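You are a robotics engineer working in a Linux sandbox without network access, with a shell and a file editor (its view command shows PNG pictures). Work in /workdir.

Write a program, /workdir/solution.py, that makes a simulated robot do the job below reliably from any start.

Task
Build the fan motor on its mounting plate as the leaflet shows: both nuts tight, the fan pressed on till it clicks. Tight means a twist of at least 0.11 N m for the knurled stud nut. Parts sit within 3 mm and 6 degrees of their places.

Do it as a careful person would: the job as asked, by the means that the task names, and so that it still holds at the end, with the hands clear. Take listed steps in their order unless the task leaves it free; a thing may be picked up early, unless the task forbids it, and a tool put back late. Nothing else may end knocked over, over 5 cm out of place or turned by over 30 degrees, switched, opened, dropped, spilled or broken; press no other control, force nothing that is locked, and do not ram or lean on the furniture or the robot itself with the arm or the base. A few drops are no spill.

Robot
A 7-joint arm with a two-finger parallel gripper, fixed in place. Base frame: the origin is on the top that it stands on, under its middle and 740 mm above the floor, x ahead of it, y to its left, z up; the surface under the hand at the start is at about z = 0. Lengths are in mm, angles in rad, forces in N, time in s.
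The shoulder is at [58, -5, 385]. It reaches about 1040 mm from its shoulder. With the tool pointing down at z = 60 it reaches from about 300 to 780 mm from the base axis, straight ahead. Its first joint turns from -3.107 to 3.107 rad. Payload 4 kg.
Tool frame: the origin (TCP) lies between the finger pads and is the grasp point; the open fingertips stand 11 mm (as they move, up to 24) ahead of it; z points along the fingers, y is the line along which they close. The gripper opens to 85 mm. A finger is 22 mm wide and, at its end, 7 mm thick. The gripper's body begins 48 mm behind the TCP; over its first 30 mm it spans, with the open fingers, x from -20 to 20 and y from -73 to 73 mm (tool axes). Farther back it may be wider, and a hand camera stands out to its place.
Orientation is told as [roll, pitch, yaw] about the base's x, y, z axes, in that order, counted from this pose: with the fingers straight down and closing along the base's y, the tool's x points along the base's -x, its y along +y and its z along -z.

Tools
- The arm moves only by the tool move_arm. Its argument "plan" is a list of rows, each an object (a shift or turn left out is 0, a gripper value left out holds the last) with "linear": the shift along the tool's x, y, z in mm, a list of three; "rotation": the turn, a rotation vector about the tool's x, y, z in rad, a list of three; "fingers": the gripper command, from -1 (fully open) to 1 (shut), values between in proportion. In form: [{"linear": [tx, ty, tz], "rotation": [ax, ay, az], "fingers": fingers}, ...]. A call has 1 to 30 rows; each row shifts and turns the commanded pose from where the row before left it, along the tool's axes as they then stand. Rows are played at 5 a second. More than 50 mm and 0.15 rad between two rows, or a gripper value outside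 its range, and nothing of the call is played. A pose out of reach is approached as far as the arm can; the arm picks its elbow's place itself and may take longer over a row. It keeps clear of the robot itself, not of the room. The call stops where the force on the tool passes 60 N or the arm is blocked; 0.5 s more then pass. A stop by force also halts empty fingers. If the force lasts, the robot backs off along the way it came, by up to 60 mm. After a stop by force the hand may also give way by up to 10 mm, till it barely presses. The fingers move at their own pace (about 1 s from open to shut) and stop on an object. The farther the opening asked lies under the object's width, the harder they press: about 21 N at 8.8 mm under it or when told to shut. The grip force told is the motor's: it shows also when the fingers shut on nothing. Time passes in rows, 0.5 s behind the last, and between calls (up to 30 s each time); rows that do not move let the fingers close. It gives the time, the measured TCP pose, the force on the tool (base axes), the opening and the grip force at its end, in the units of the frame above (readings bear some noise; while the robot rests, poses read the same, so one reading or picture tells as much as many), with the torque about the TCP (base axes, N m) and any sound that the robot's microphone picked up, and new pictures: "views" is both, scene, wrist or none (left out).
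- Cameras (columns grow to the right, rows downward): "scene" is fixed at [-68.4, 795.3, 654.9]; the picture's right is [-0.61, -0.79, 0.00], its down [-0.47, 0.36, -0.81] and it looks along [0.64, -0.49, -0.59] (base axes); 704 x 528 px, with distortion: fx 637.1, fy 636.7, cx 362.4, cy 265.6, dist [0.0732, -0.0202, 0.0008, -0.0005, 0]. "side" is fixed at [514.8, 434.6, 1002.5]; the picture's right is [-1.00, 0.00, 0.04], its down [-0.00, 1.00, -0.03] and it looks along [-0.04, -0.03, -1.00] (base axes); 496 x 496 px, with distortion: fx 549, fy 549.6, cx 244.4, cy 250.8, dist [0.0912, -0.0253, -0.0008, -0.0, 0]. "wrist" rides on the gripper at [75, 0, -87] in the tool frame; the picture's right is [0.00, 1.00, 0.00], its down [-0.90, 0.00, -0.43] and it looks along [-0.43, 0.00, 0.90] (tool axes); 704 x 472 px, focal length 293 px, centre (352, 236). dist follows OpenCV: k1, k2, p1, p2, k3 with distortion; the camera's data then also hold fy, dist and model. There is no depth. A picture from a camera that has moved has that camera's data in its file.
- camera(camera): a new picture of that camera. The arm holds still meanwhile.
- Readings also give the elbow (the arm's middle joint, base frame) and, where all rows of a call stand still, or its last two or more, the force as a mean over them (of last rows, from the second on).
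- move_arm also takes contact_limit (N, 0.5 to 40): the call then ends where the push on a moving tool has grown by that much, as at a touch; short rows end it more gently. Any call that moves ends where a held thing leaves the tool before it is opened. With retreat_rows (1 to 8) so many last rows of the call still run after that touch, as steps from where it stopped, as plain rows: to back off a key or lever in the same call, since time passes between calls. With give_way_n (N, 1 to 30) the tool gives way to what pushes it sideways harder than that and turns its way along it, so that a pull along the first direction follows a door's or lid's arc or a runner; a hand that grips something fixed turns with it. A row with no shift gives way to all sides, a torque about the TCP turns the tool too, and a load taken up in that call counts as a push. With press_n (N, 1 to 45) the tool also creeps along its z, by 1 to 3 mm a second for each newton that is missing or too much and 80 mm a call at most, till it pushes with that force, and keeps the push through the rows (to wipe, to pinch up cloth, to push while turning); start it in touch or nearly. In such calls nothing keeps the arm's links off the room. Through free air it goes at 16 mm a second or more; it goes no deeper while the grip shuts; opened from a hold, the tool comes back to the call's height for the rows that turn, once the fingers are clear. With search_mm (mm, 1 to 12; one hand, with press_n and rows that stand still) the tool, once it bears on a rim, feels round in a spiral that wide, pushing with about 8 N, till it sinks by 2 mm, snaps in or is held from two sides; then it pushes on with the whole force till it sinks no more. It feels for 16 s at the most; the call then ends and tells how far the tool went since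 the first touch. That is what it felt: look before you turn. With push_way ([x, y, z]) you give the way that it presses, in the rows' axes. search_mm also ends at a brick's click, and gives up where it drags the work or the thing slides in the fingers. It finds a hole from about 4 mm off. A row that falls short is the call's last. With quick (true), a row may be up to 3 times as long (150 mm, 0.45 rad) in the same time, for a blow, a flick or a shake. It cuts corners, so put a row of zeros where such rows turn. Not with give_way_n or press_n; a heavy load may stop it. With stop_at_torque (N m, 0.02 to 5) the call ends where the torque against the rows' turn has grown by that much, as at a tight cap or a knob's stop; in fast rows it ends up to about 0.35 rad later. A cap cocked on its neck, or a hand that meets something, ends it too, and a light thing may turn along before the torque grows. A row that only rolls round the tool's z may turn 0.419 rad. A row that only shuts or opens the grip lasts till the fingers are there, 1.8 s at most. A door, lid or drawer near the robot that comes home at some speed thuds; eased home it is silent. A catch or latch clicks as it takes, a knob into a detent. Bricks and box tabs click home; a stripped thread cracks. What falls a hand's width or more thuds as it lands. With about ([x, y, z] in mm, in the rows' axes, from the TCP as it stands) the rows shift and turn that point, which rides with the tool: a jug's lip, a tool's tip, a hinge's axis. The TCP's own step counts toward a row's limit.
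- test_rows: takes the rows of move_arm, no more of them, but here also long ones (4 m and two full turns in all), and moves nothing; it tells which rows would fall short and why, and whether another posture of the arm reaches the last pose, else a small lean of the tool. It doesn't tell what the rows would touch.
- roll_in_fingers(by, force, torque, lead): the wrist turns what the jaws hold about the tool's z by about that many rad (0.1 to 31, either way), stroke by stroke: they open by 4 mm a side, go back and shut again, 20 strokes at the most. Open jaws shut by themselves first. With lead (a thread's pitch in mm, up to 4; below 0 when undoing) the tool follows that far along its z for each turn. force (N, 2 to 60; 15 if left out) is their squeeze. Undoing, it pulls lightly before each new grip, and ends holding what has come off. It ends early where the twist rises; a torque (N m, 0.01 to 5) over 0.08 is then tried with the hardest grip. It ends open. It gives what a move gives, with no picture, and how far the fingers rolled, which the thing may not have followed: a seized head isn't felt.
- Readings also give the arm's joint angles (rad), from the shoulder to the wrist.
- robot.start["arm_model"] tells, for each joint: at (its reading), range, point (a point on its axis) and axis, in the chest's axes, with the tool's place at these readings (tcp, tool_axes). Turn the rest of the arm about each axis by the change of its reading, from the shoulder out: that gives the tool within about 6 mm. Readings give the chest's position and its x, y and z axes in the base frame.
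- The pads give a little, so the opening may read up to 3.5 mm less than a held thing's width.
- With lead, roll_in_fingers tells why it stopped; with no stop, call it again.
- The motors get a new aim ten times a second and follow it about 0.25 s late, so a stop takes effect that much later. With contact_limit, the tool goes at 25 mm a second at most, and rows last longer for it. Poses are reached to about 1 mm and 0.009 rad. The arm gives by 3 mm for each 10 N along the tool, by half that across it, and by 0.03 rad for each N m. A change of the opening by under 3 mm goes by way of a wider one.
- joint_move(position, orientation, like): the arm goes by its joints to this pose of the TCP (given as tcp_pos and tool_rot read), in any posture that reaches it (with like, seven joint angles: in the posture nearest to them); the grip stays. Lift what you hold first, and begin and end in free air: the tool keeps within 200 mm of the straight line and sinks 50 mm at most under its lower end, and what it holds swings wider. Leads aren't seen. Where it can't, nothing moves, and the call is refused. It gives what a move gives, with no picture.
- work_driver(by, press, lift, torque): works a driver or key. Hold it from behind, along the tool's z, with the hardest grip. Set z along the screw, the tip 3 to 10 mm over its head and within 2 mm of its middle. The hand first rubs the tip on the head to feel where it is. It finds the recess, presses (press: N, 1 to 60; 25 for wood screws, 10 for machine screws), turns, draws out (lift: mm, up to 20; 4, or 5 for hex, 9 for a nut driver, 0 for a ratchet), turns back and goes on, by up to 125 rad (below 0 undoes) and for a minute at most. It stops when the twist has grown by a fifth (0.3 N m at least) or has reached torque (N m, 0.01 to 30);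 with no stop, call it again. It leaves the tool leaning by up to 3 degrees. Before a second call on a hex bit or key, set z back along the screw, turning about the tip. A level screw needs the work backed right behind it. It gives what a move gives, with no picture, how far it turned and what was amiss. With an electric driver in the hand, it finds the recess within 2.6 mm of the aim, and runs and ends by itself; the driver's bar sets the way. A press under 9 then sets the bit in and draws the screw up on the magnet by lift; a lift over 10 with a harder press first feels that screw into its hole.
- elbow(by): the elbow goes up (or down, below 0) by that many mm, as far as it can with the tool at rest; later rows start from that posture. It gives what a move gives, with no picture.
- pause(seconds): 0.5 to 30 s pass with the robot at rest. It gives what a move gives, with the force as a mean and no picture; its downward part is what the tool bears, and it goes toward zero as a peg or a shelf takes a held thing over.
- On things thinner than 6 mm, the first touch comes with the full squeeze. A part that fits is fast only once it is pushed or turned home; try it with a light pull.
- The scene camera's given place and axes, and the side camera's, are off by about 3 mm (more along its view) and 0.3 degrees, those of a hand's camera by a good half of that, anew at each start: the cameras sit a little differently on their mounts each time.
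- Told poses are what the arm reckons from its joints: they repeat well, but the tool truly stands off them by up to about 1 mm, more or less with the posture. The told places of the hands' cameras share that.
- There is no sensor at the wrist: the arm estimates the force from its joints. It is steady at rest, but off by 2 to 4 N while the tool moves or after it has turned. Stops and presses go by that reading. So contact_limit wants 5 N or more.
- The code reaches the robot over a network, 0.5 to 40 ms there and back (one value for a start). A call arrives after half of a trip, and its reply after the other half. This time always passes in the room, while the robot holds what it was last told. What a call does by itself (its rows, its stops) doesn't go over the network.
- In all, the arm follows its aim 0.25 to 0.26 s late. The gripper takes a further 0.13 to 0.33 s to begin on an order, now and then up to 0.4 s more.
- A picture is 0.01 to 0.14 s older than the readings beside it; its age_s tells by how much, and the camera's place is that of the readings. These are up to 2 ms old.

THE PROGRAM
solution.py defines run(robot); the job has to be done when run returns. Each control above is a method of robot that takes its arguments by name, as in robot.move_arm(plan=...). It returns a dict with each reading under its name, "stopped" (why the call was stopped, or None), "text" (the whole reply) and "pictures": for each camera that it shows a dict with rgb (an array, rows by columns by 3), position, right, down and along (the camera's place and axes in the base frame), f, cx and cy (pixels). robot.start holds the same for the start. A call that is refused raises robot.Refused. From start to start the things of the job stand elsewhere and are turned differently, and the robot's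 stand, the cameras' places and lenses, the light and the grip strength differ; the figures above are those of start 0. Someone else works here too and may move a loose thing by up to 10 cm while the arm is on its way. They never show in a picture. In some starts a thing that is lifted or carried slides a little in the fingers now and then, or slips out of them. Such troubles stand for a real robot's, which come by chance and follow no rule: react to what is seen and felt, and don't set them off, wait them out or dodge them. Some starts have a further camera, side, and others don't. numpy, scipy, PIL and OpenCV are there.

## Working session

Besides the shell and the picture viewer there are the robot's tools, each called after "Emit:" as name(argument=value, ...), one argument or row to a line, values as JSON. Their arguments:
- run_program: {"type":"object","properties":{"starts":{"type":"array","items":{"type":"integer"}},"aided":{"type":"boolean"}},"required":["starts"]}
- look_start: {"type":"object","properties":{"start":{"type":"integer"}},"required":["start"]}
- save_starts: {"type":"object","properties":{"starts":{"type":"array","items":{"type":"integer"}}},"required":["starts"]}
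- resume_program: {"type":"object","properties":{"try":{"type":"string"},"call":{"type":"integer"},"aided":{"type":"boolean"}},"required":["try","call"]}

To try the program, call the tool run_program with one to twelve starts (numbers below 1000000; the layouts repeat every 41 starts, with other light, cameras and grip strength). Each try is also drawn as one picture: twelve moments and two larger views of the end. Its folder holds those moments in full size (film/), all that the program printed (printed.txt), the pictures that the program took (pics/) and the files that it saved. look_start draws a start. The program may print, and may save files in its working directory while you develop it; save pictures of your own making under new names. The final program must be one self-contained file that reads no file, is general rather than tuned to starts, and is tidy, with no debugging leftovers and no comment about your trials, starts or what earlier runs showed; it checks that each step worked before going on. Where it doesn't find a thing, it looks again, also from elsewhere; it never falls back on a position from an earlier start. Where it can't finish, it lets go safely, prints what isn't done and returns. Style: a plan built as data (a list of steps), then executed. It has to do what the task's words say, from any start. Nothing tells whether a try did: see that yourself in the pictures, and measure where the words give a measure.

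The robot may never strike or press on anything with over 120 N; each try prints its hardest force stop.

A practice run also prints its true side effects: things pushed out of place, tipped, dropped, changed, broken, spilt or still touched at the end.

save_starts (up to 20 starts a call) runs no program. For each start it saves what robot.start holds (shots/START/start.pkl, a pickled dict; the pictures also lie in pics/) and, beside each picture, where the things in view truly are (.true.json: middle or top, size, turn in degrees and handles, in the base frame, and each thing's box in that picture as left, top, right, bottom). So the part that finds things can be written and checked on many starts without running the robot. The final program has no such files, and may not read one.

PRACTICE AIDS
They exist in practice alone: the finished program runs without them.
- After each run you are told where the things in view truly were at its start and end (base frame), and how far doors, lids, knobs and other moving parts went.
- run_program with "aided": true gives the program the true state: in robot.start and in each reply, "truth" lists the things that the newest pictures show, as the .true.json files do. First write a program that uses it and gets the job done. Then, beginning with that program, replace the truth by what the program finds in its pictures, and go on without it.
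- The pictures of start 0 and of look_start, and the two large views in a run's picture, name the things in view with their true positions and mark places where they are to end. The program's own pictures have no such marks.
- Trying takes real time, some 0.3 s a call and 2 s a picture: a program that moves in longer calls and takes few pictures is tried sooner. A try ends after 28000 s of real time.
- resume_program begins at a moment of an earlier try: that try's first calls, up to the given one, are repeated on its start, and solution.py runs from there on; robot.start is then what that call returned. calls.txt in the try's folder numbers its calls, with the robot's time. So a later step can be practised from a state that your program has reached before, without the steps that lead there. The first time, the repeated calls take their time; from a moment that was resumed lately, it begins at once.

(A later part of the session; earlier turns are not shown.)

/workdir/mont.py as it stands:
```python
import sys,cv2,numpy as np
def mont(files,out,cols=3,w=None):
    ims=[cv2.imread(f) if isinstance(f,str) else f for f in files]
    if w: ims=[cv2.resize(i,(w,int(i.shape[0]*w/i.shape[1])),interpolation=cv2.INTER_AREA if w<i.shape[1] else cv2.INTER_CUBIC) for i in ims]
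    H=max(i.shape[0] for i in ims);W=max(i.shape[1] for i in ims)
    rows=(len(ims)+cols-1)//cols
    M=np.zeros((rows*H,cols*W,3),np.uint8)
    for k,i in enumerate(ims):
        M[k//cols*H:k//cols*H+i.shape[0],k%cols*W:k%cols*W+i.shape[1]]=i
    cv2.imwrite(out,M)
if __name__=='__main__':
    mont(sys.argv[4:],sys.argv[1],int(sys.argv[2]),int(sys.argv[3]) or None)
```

View /workdir/v/a.png

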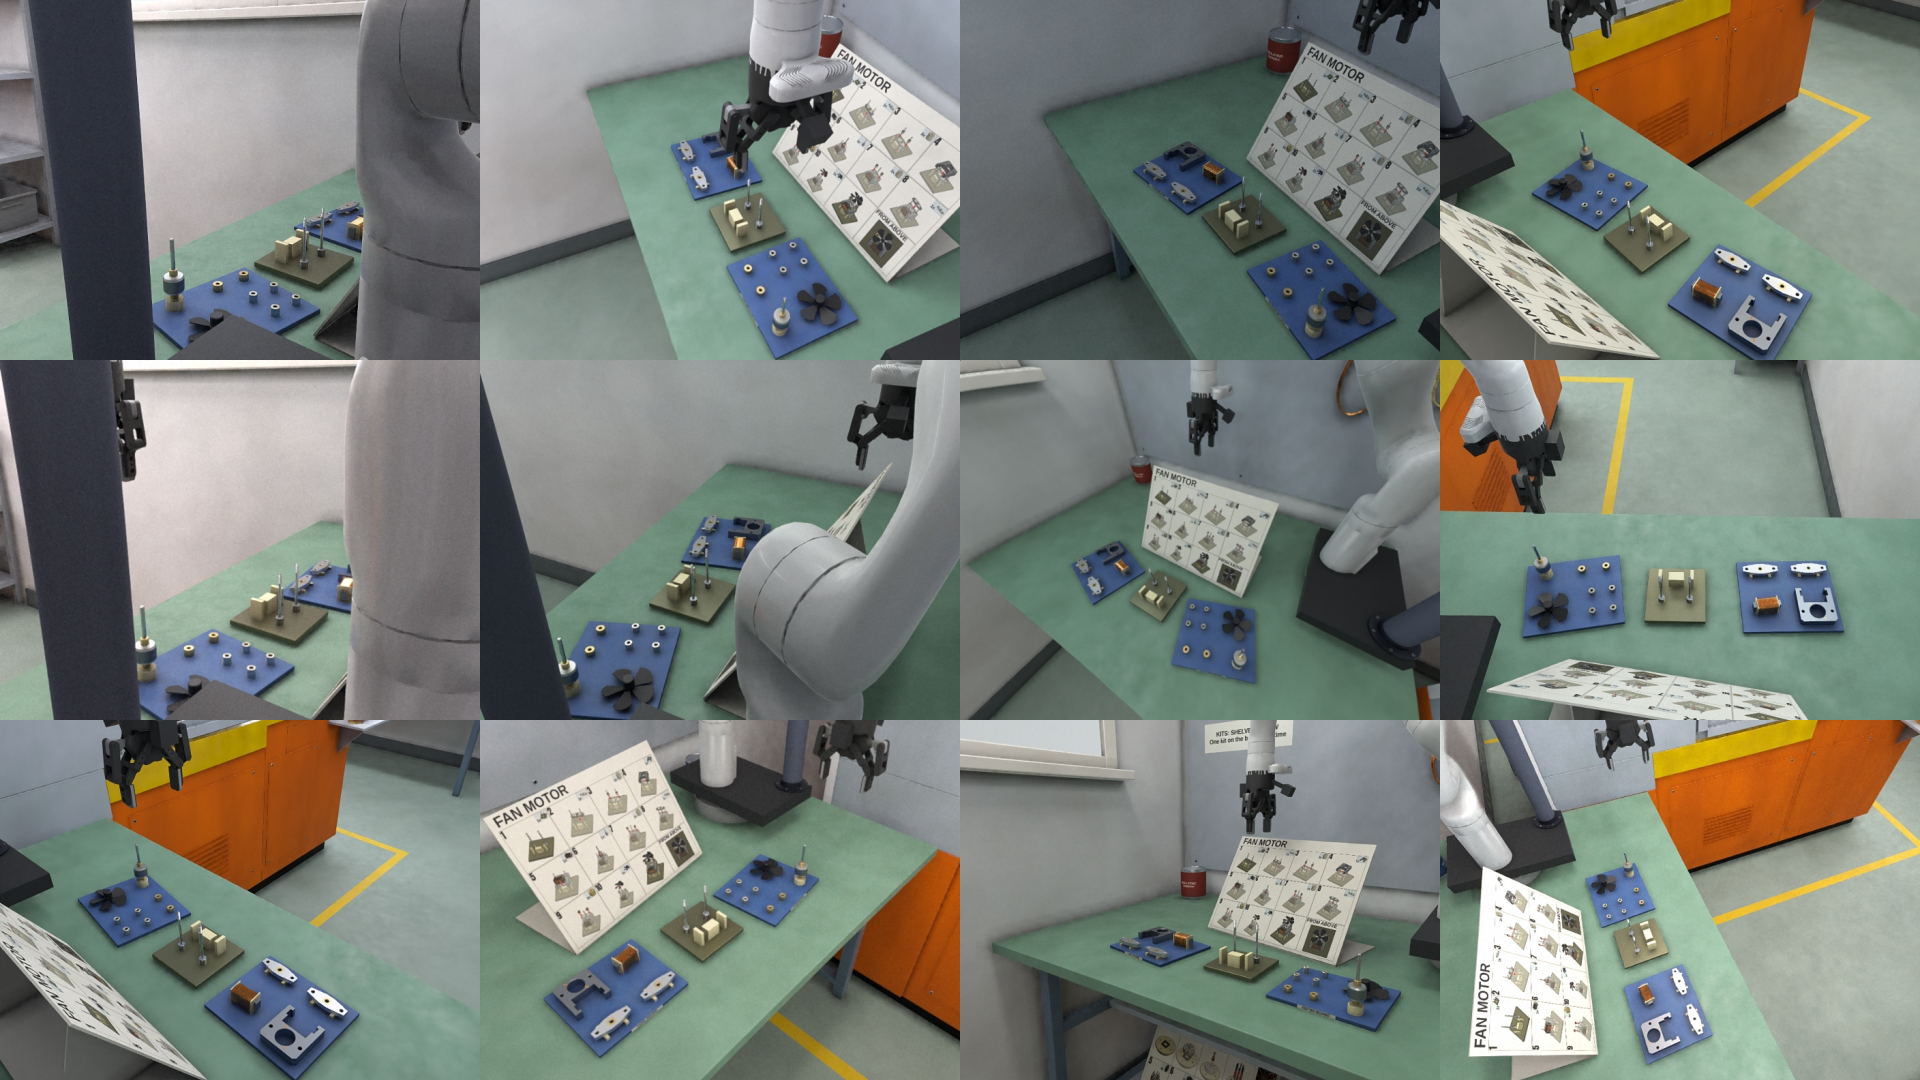

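View /workdir/v/b.png

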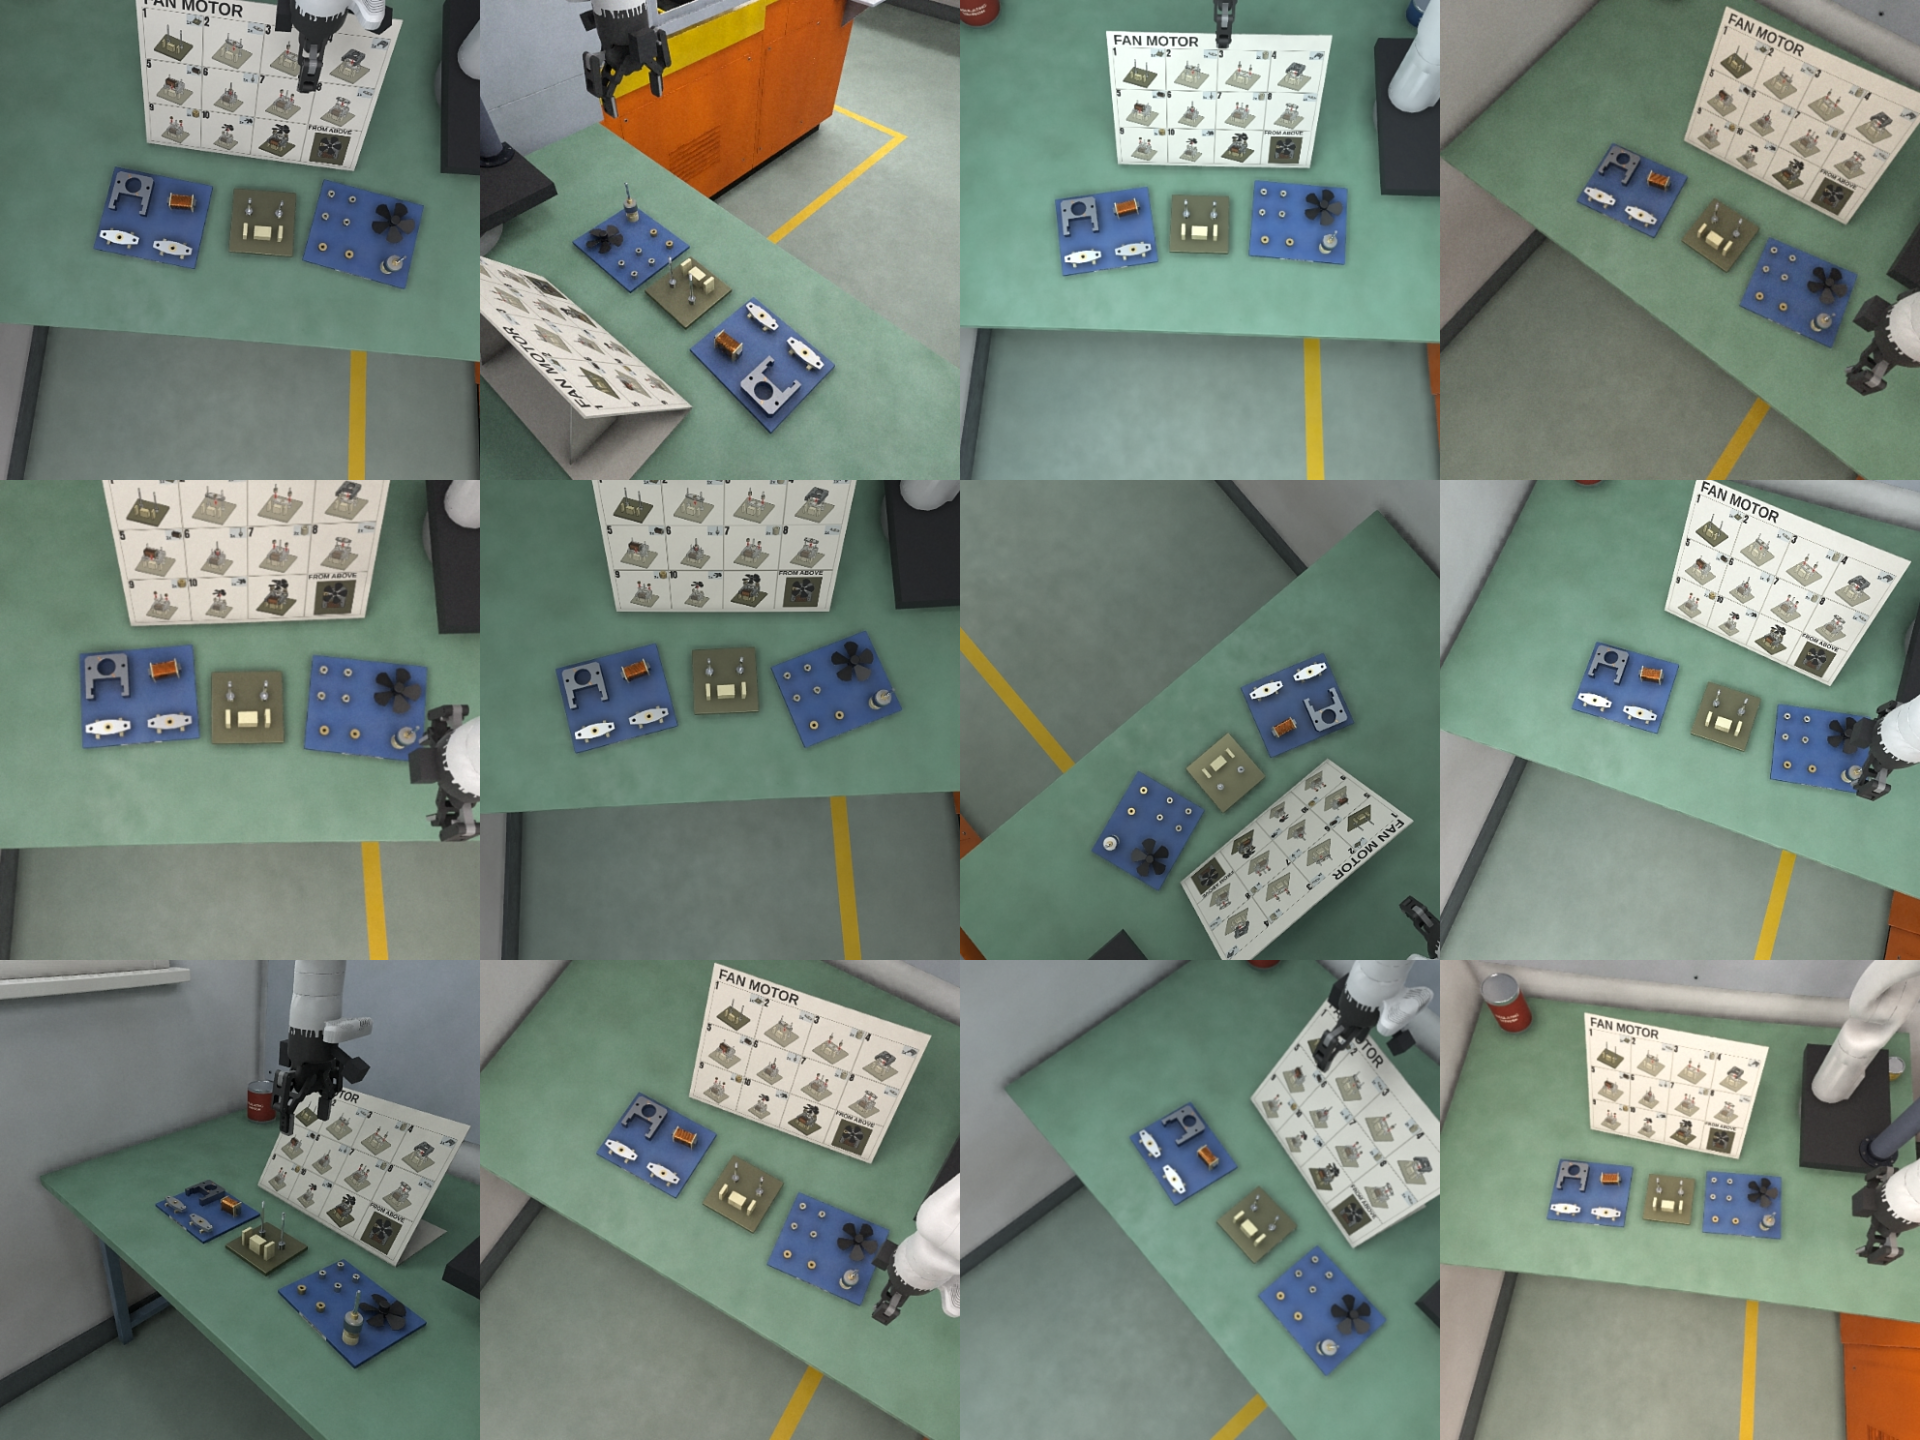

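View /workdir/v/c.png

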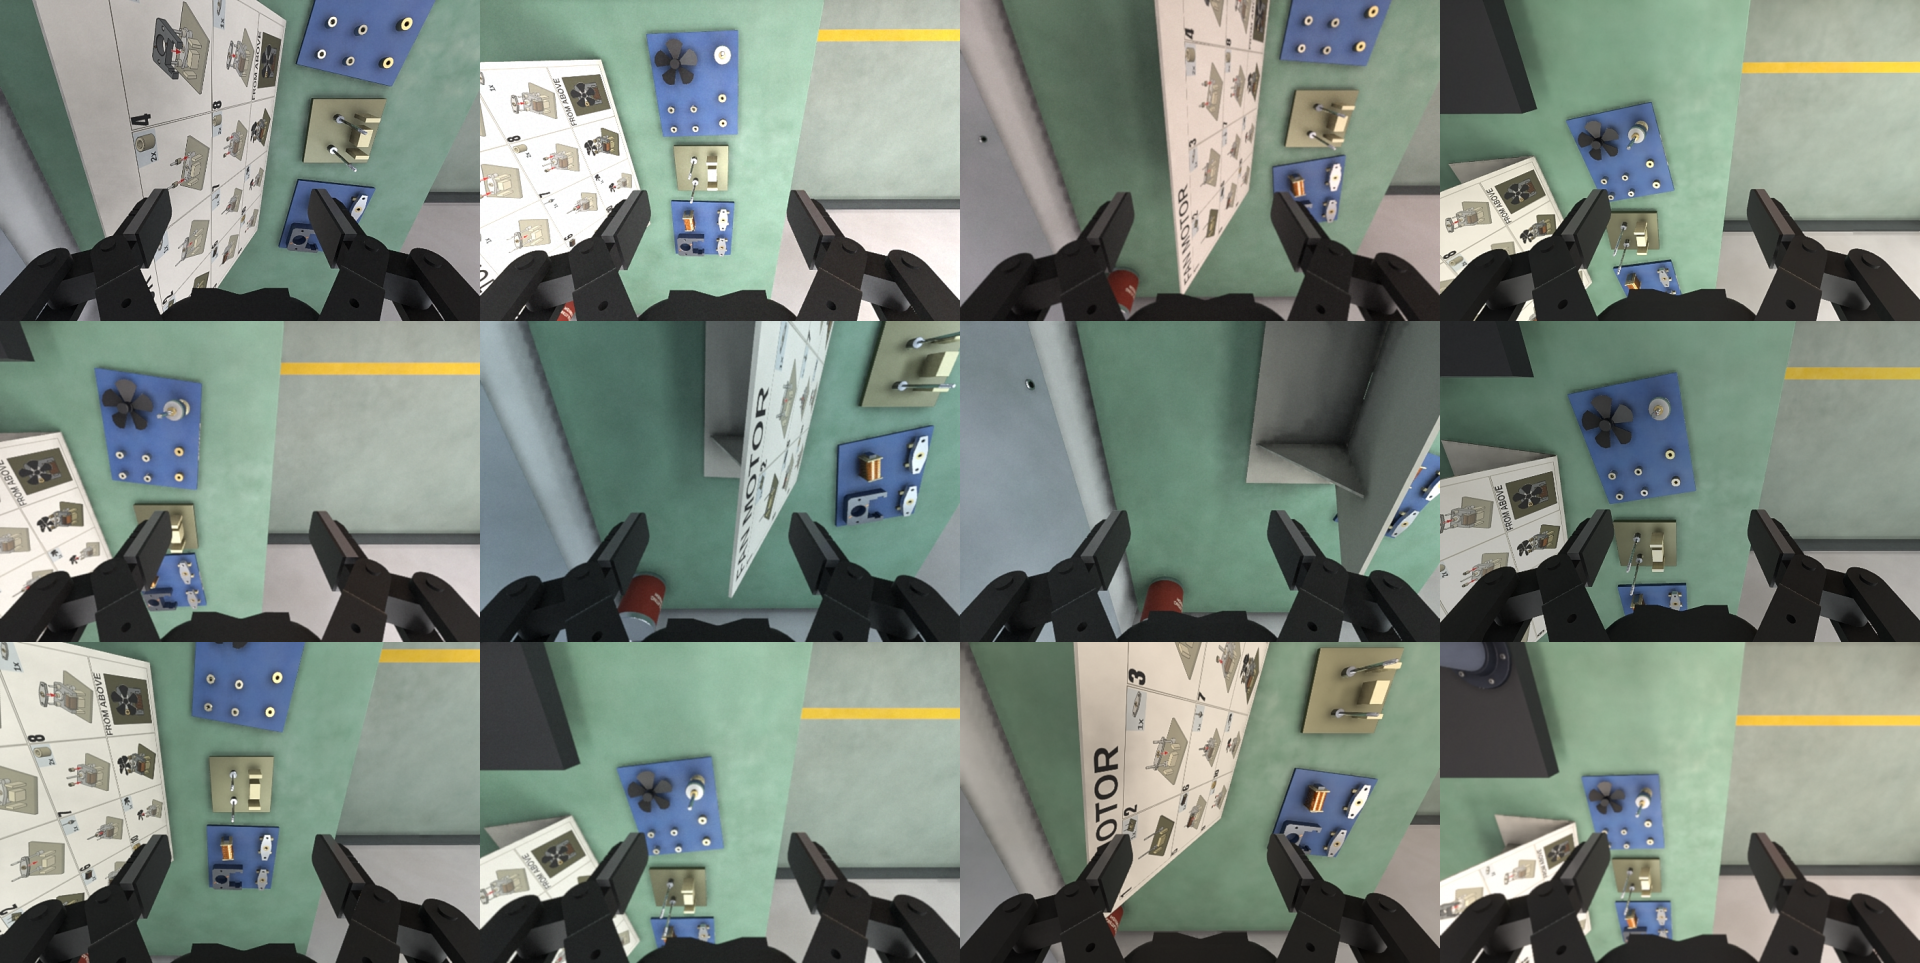

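```bash
cd /workdir; cat > base0.py <<'E'
import numpy as np, pickle, time
from scipy.spatial.transform import Rotation as Rot
R0=np.diag([-1.,1.,-1.])
def rot_of(rpy): return Rot.from_euler('xyz',rpy).as_matrix()@R0
def down(yaw,tilt=0.): return Rot.from_euler('z',yaw).as_matrix()@R0@Rot.from_euler('y',tilt).as_matrix()
CAM=np.array([75.,0,-87]); ALONG=np.array([-0.43,0,0.903])
class Arm:
    def __init__(s,robot):
        s.r=robot; s.last=robot.start; s.log=[]
    @property
    def p(s): return np.array(s.last['tcp_pos'],float)
    @property
    def R(s): return rot_of(s.last['tool_rot'])
    def rows(s,p0,R0_,p,R,step=40,turn=0.14):
        rv=Rot.from_matrix(R0_.T@R).as_rotvec()
        n=int(max(1,np.ceil(np.linalg.norm(p-p0)/step),np.ceil(np.linalg.norm(rv)/turn)))
        out=[];Rc=R0_
        for i in range(n):
            out.append({'linear':(Rc.T@(p-p0)/n).tolist(),'rotation':(rv/n).tolist()})
            Rc=Rc@Rot.from_rotvec(rv/n).as_matrix()
        return out
    def call(s,plan,**k):
        s.last=s.r.move_arm(plan=plan,**k); return s.last
    def go(s,p,R=None,step=40,fingers=None,**k):
        R=s.R if R is None else R
        rows=s.rows(s.p,s.R,np.array(p,float),R,step)
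        if fingers is not None: rows[0]['fingers']=fingers
        for i in range(0,len(rows),30):
            s.call(rows[i:i+30],**k)
            if s.last['stopped']: print('stopped',s.last['stopped']);break
        print('go',np.round(p,1),'err',np.round(s.p-p,2),np.round(Rot.from_matrix(R.T@s.R).as_rotvec(),3),s.last['ft_force'],s.last['joint angles'],s.last['clock'])
        return s.last
    def snap(s,name,cam='wrist'):
        r=s.r.camera(camera=cam); pic=dict(r['pictures'][cam]); pic['name']=name; pic['tcp']=s.p; pic['R']=s.R; pic['truth']=r.get('truth')
        s.log.append(pic); return pic
    def save(s,fn='log.pkl'): pickle.dump(s.log,open(fn,'wb'))
E
cat base0.py > solution.py; cat >> solution.py <<'E'
def run(robot):
    a=Arm(robot)
    print(robot.start['truth'])
    a.go([480,330,350],down(0))
    print(a.last['text']); print(a.last.keys())
    a.snap('over')
    n=np.array([-0.03,.89,.45]); up=np.array([0.016,-.45,.89]); ex=np.array([1,0.035,0])
    R=down(-np.pi/2,-0.62)
    print(R@ALONG)
    a.go([480,330,330],down(-np.pi/2))
    for v in (200,110):
        for u in ((160,55,-55,-160) if v==200 else (-160,-55,55,160)):
            c=np.array([441,160,0])+up*v+ex*u+n*175
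            if v==110: R=down(-np.pi/2,-0.35); c=c+up*10
            a.go(c-R@CAM,R); a.snap(f'leaf{u}_{v}')
    a.go([400,330,250],down(-np.pi/2))
    a.save()
E
```

```text
(no output)
```

Emit:
run_program(
  starts=[0],
  aided=true,
)

```text
start 0: the program ran to its end; ended at 20 s after 20 calls; force stops 0; side effects: none; picture: runs/004_start0/film.png
truly, at the start (base frame, mm): bearing bracket middle [712.0, 361.0, 19.0], turned 162.0 degrees; bearing bracket middle [613.0, 393.0, 19.0], turned 162.0 degrees; stud spacer middle [305.0, 256.0, 15.0], turned 164.0 degrees; stud spacer middle [265.0, 267.0, 15.0], turned 164.0 degrees; stud spacer middle [318.0, 301.0, 15.0], turned 164.0 degrees; stud spacer middle [278.0, 312.0, 15.0], turned 164.0 degrees; laminated motor frame middle [683.0, 276.0, 17.0], turned 162.0 degrees; field coil middle [587.0, 306.0, 24.0], turned 168.0 degrees; rotor middle [203.0, 398.0, 63.0], turned 164.0 degrees; knurled stud nut middle [325.0, 361.0, 14.0], turned 164.0 degrees; knurled stud nut middle [275.0, 376.0, 14.0], turned 164.0 degrees; fan middle [186.0, 312.0, 21.0], turned 164.0 degrees; motor leaflet middle [444.0, 63.0, 133.0], turned -178.0 degrees; motor mounting plate middle [440.0, 320.0, 52.0], turned 180.0 degrees; core board middle [646.0, 324.0, 8.0], turned 162.0 degrees
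truly, at the end (base frame, mm): bearing bracket middle [712.0, 361.0, 19.0], turned 162.0 degrees; bearing bracket middle [613.0, 393.0, 19.0], turned 162.0 degrees; stud spacer middle [305.0, 256.0, 15.0], turned 164.0 degrees; stud spacer middle [265.0, 267.0, 15.0], turned 164.0 degrees; stud spacer middle [318.0, 301.0, 15.0], turned 164.0 degrees; stud spacer middle [278.0, 312.0, 15.0], turned 164.0 degrees; laminated motor frame middle [683.0, 276.0, 17.0], turned 162.0 degrees; field coil middle [587.0, 306.0, 24.0], turned 168.0 degrees; rotor middle [203.0, 398.0, 63.0], turned 164.0 degrees; knurled stud nut middle [325.0, 361.0, 14.0], turned 164.0 degrees; knurled stud nut middle [275.0, 376.0, 14.0], turned 164.0 degrees; fan middle [186.0, 312.0, 21.0], turned 164.0 degrees; motor mounting plate middle [440.0, 320.0, 52.0], turned 180.0 degrees; rotor board middle [244.0, 331.0, 12.0], turned 164.0 degrees; motor leaflet middle [444.0, 63.0, 133.0], turned -178.0 degrees; core board middle [646.0, 324.0, 8.0], turned 162.0 degrees
e', 'centre': [440.0, 320.0, 52.0], 'size': [124.0, 128.0, 104.0], 'yaw': 180.0, 'tilt': 0, 'foot_top_z': [0.0, 104.0]}, {'name': 'core board', 'centre': [646.0, 324.0, 8.0], 'size': [200.0, 170.0, 15.0], 'yaw': 162.0, 'tilt': 0, 'foot_top_z': [0.0, 15.0]}]
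go [480 330 350] err [ 0.5 -0.7  1.4] [-0.002 -0.002  0.002] [-0.5, -0.1, -0.8] [0.25, 0.71, -0.829, 1.223, 0.51, 1.412, 2.114] 2.5
clock: 2.5
tcp_pos: [480.5, 329.3, 351.4]
tool_rot: [0.002, -0.002, -0.002]
ft_force: [-0.5, -0.1, -0.8]
torque: [-0.09, -0.13, -0.06]
grip_width: 85.1
finger_force: 0.0
joint angles: [0.25, 0.71, -0.829, 1.223, 0.51, 1.412, 2.114]
elbow: [324.1, 60.1, 706.9]
joints allow a turn about the tool's z of: [6.109, -1.222]
chest position: [0.0, 0.1, 384.8]
chest axes: [[1.0, 0.0, 0.0], [0.0, 1.0, 0.0], [0.0, 0.0, 1.0]]
dict_keys(['stopped', 'text', 'clock', 'tcp_pos', 'tool_rot', 'ft_force', 'torque', 'grip_width', 'finger_force', 'joint angles', 'elbow', "joints allow a turn about the tool's z of", 'chest position', 'chest axes', 'truth', 'pictures'])
[ 1.94209645e-16 -8.74642486e-01 -4.85087127e-01]
go [480 330 330] err [-0.9  1.5 -0.7] [ 0.005 -0.002 -0.006] [-4.7, 2.5, -5.9] [0.426, 0.639, -0.443, 1.269, 0.265, 1.295, 0.712] 6.2
go [599.  119.8 229.5] err [-0.15 -1.16 -0.62] [0.001 0.002 0.006] [-5.4, 4.7, -6.6] [0.431, 0.951, -0.155, 1.126, 0.648, 1.468, 0.819] 8.3
go [494.  116.1 229.5] err [ 0.15 -0.38 -0.52] [-0.004  0.002  0.   ] [-4.7, 4.9, -7.7] [0.49, 0.771, -0.178, 1.534, 0.63, 1.319, 0.618] 10.2
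go [384.  112.2 229.5] err [-0.05  0.47  0.88] [-0.007  0.001  0.   ] [-4.9, 5.0, -6.9] [0.569, 0.628, -0.241, 1.861, 0.602, 1.223, 0.401] 11.3
go [279.  108.6 229.5] err [ 0.05 -0.46  1.28] [ 0.005 -0.003  0.   ] [-5.4, 5.2, -6.2] [0.689, 0.532, -0.304, 2.094, 0.517, 1.157, 0.211] 12.5
go [277.7 155.9 129.5] err [-0.77  0.84 -0.84] [ 0.006 -0.004 -0.004] [-4.0, 4.2, -7.0] [0.672, 0.674, -0.278, 2.197, 0.623, 0.689, 0.091] 13.6
go [382.7 159.5 129.5] err [-0.27  0.26  1.26] [-0.005  0.001  0.   ] [-5.0, 3.4, -6.8] [0.501, 0.74, -0.271, 1.955, 0.63, 0.815, 0.33] 15.5
go [492.7 163.4 129.5] err [ 0.03 -0.99 -0.64] [0.007 0.003 0.007] [-5.3, 4.0, -6.6] [0.382, 0.867, -0.274, 1.614, 0.602, 0.984, 0.564] 16.6
go [597.7 167.1 129.5] err [0.23 0.34 0.36] [ 0.    -0.001  0.   ] [-5.5, 4.7, -5.7] [0.339, 1.023, -0.272, 1.218, 0.588, 1.173, 0.766] 17.9
go [400 330 250] err [-1.5 -0.3 -0.3] [-0.004 -0.004 -0.005] [-4.5, 2.7, -4.3] [0.452, 0.606, -0.499, 1.641, 0.34, 0.983, 0.508] 20.1
```

```bash
cd /workdir; ls runs/004_start0 runs/004_start0/pics; cat runs/004_start0/calls.txt | head -30; python3 - <<'E'
import pickle,cv2
from mont import mont
L=pickle.load(open('runs/004_start0/log.pkl','rb'))
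ims=[cv2.rotate(p['rgb'][:,:,::-1],cv2.ROTATE_180) for p in L]
mont(ims[1:5],'v/a.png',2,1000);mont(ims[5:9],'v/b.png',2,1000)
E
```

```text
runs/004_start0:
calls.txt
film
film.png
log.pkl
pics
printed.txt
solution.py

runs/004_start0/pics:
000_scene.json
000_scene.png
000_side.json
000_side.png
000_wrist.json
000_wrist.png
002_wrist.json
002_wrist.png
006_wrist.json
006_wrist.png
008_wrist.json
008_wrist.png
011_wrist.json
011_wrist.png
013_wrist.json
013_wrist.png
015_wrist.json
015_wrist.png
017_wrist.json
017_wrist.png
020_wrist.json
020_wrist.png
022_wrist.json
022_wrist.png
1 2.5 s move_arm
2 2.5 s camera
3 6.2 s move_arm
4 8.3 s move_arm
5 8.3 s camera
6 10.2 s move_arm
7 10.2 s camera
8 11.3 s move_arm
9 11.3 s camera
10 12.5 s move_arm
11 12.5 s camera
12 13.6 s move_arm
13 13.6 s camera
14 15.5 s move_arm
15 15.5 s camera
16 16.6 s move_arm
17 16.7 s camera
18 17.9 s move_arm
19 17.9 s camera
20 20.1 s move_arm
```

View /workdir/v/a.png

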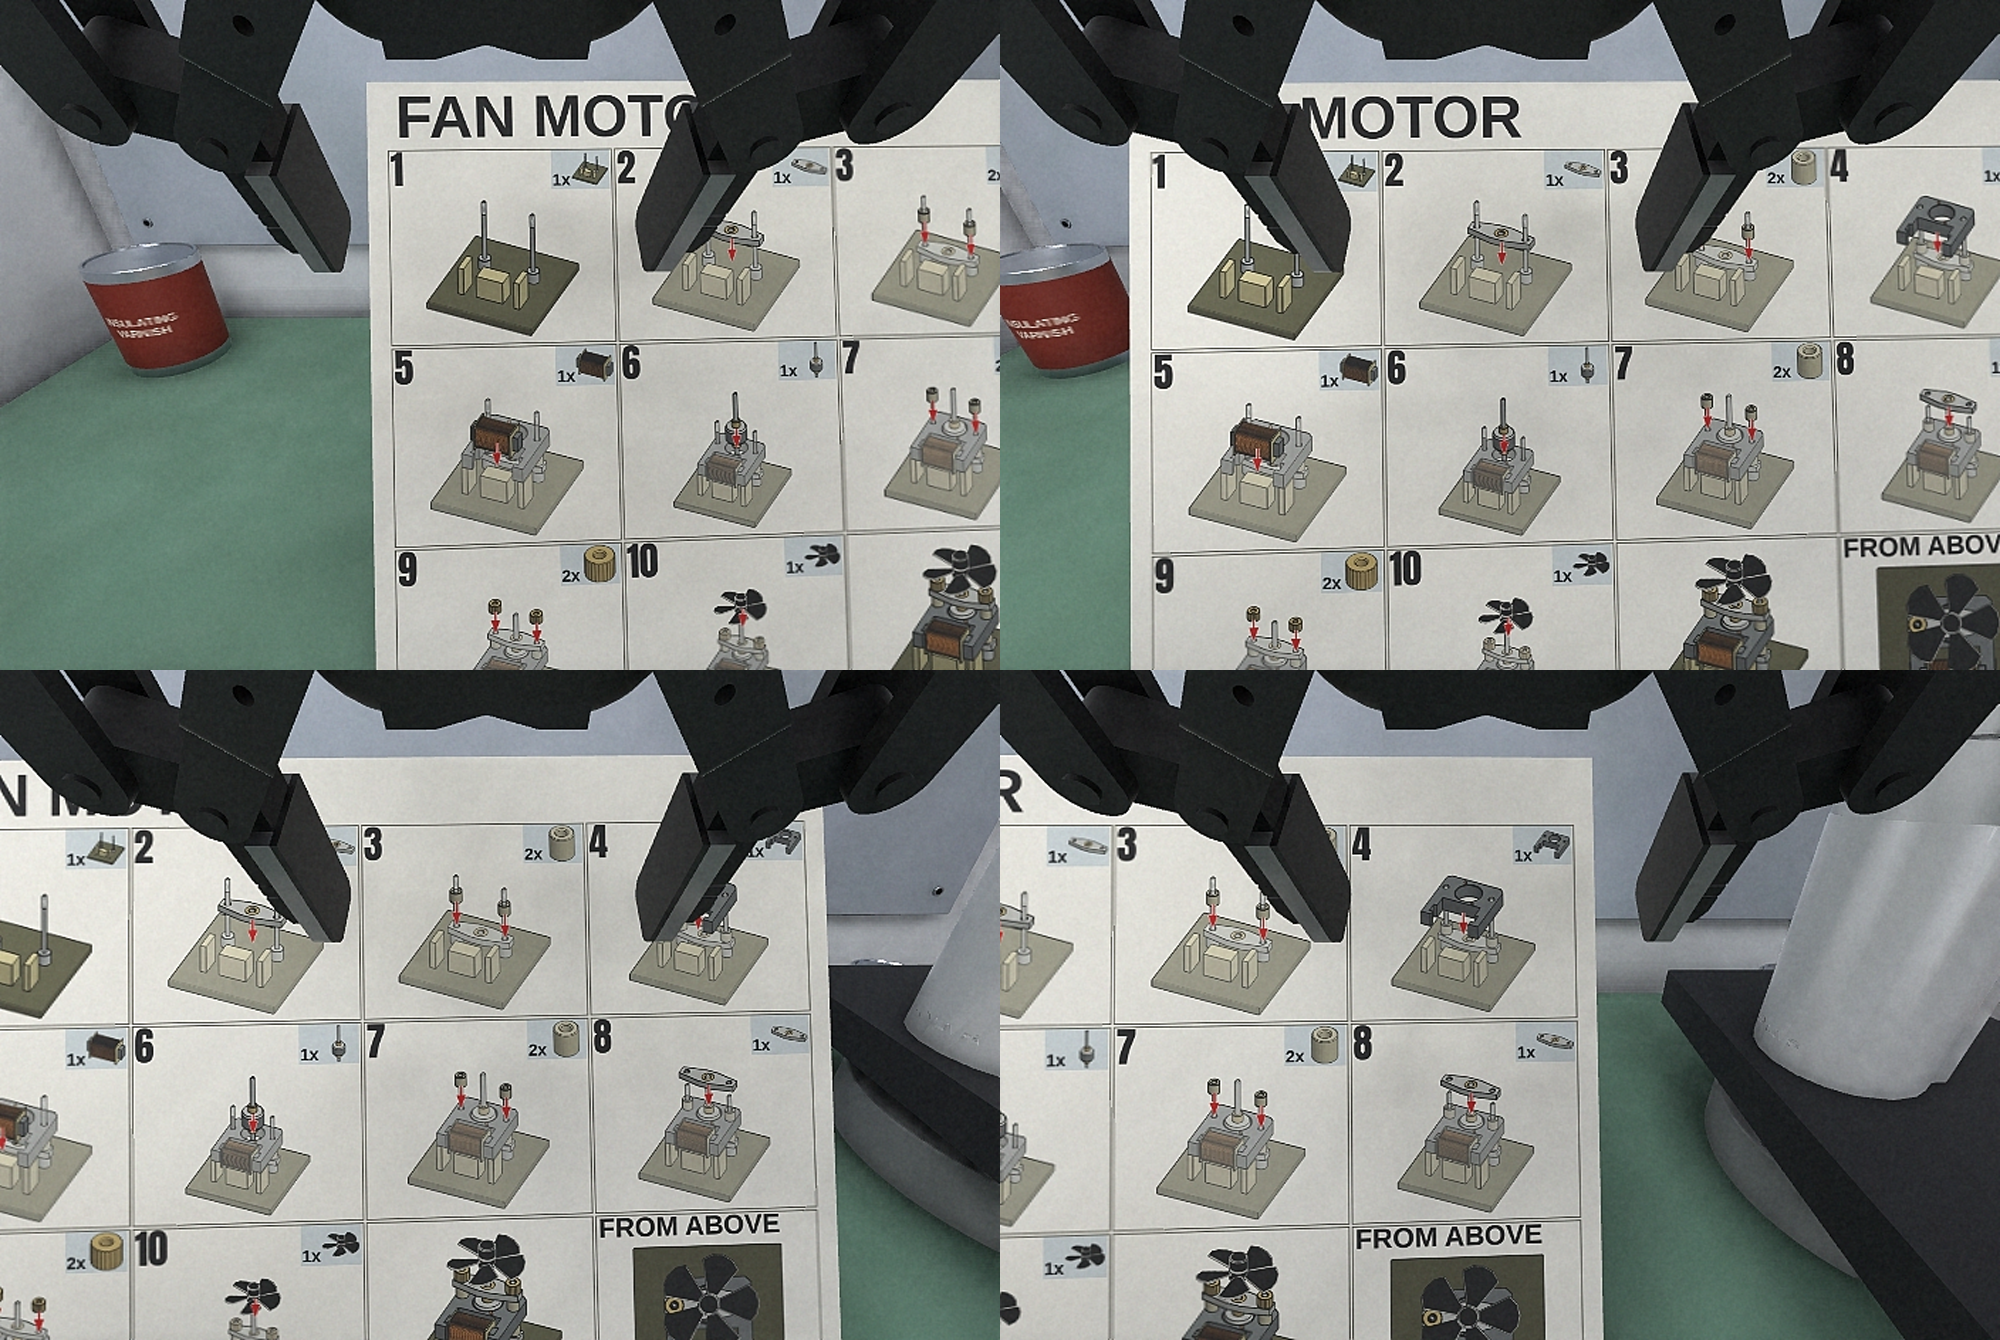

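View /workdir/v/b.png

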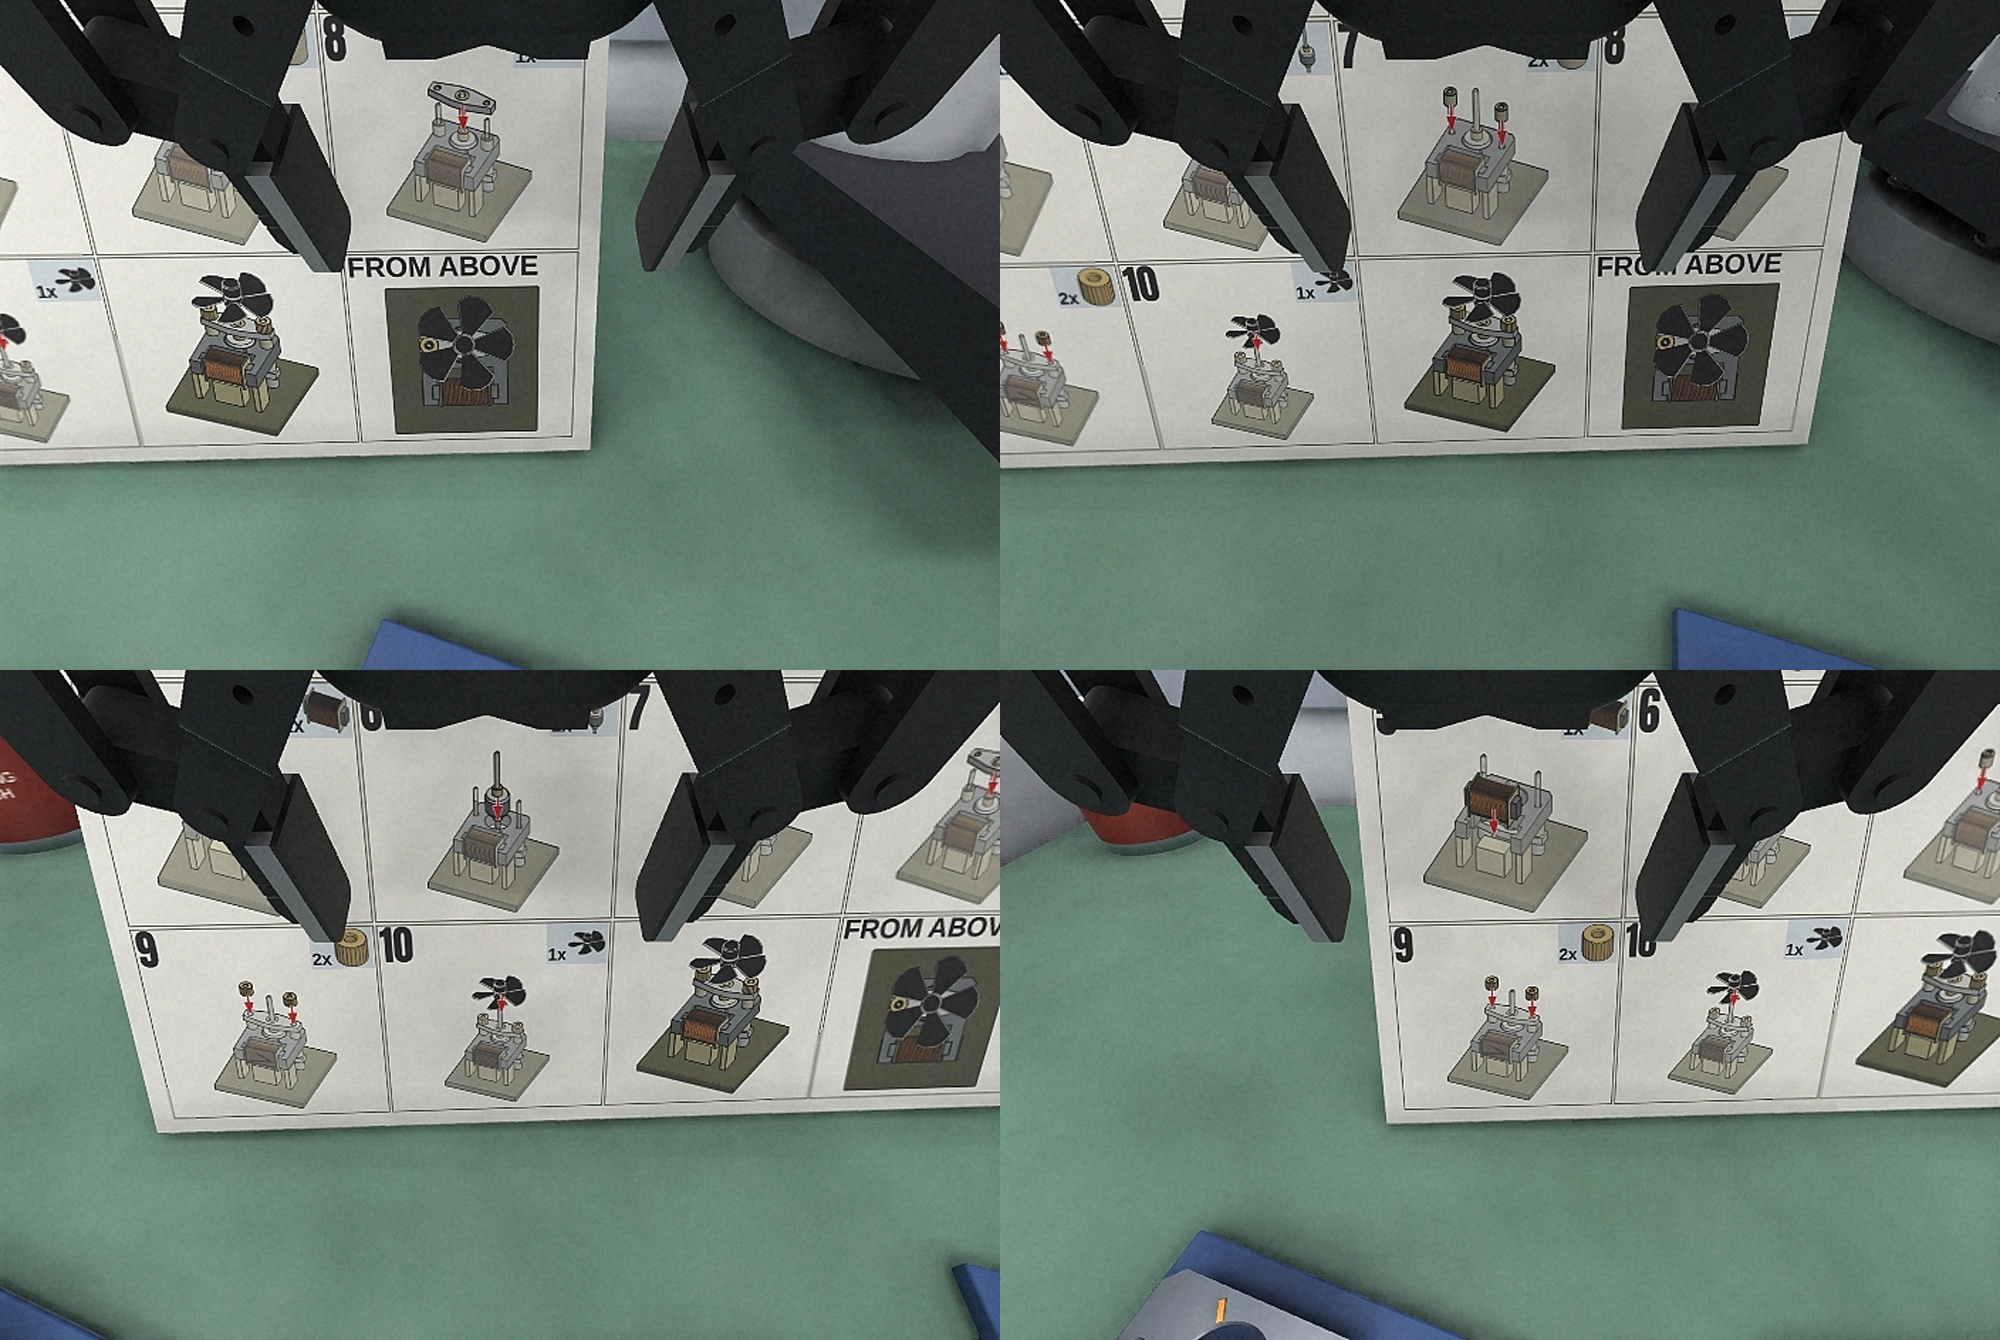

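```bash
cd /workdir; cat base0.py > solution.py; cat >> solution.py <<'E'
def run(robot):
    a=Arm(robot)
    a.go([480,330,350],down(0))
    a.go([440,330,200],down(-np.pi/2))
    for i in range(3):
        a.last=robot.pause(seconds=1.0); print('pause',a.p,a.last['tool_rot'],a.last['ft_force'])
    for i in range(3):
        a.call([{'linear':[0,0,0]}]); print('zero',a.p,a.last['tool_rot'],a.last['ft_force'])
    for i in range(6):
        a.call([{'linear':[0.3,0,0]}]); print('x.3',a.p,a.last['tool_rot'],a.last['ft_force'])
    for i in range(6):
        a.call([{'linear':[-0.3,0,0]}]); print('x-.3',a.p,a.last['tool_rot'],a.last['ft_force'])
    for i in range(6):
        a.call([{'linear':[0,0.3,0]}]); print('y.3',a.p,a.last['tool_rot'],a.last['ft_force'])
    for i in range(6):
        a.call([{'linear':[0,0,5]}]); print('z5',a.p,a.last['tool_rot'],a.last['ft_force'])
    for i in range(6):
        a.call([{'linear':[0,0,-5]}]); print('z-5',a.p,a.last['tool_rot'],a.last['ft_force'])
    def view(name,pt,dist,yaw,tilt):
        R=down(yaw,tilt); c=np.array(pt,float)-R@ALONG*dist
        p=c-R@CAM
        a.go([a.p[0],a.p[1],max(a.p[2],170)]); a.go([p[0],p[1],max(p[2],170)],R); a.go(p,R); a.snap(name)
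    Y=-np.pi/2
    view('plate_top',[440,310,50],185,Y,0.44)
    view('plate_obl',[440,290,60],170,Y,0)
    view('plate_obl2',[440,300,70],170,Y,-0.6)
    view('plate_obl3',[440,320,70],170,0,-0.3)
    view('frame_top',[683,276,20],145,Y,0.44)
    view('frame_obl',[683,270,20],145,Y,-0.2)
    view('coil_top',[587,306,30],145,Y,0.44)
    view('coil_obl',[587,300,30],145,Y+.7,-0.3)
    view('br_top',[613,393,20],140,Y,0.44)
    view('br_obl',[613,385,20],140,Y,-0.5)
    view('sp_top',[300,330,20],140,Y,0.44)
    view('sp_obl',[310,340,20],140,Y,-0.5)
    view('rot_top',[203,398,100],150,Y,0.44)
    view('rot_obl',[203,398,75],160,Y,-0.7)
    view('fan_top',[200,312,30],220,Y,0.44)
    view('fan_obl',[186,312,30],160,-np.pi,-0.3)
    a.go([a.p[0],a.p[1],250])
    a.save()
E
```

```text
(no output)
```

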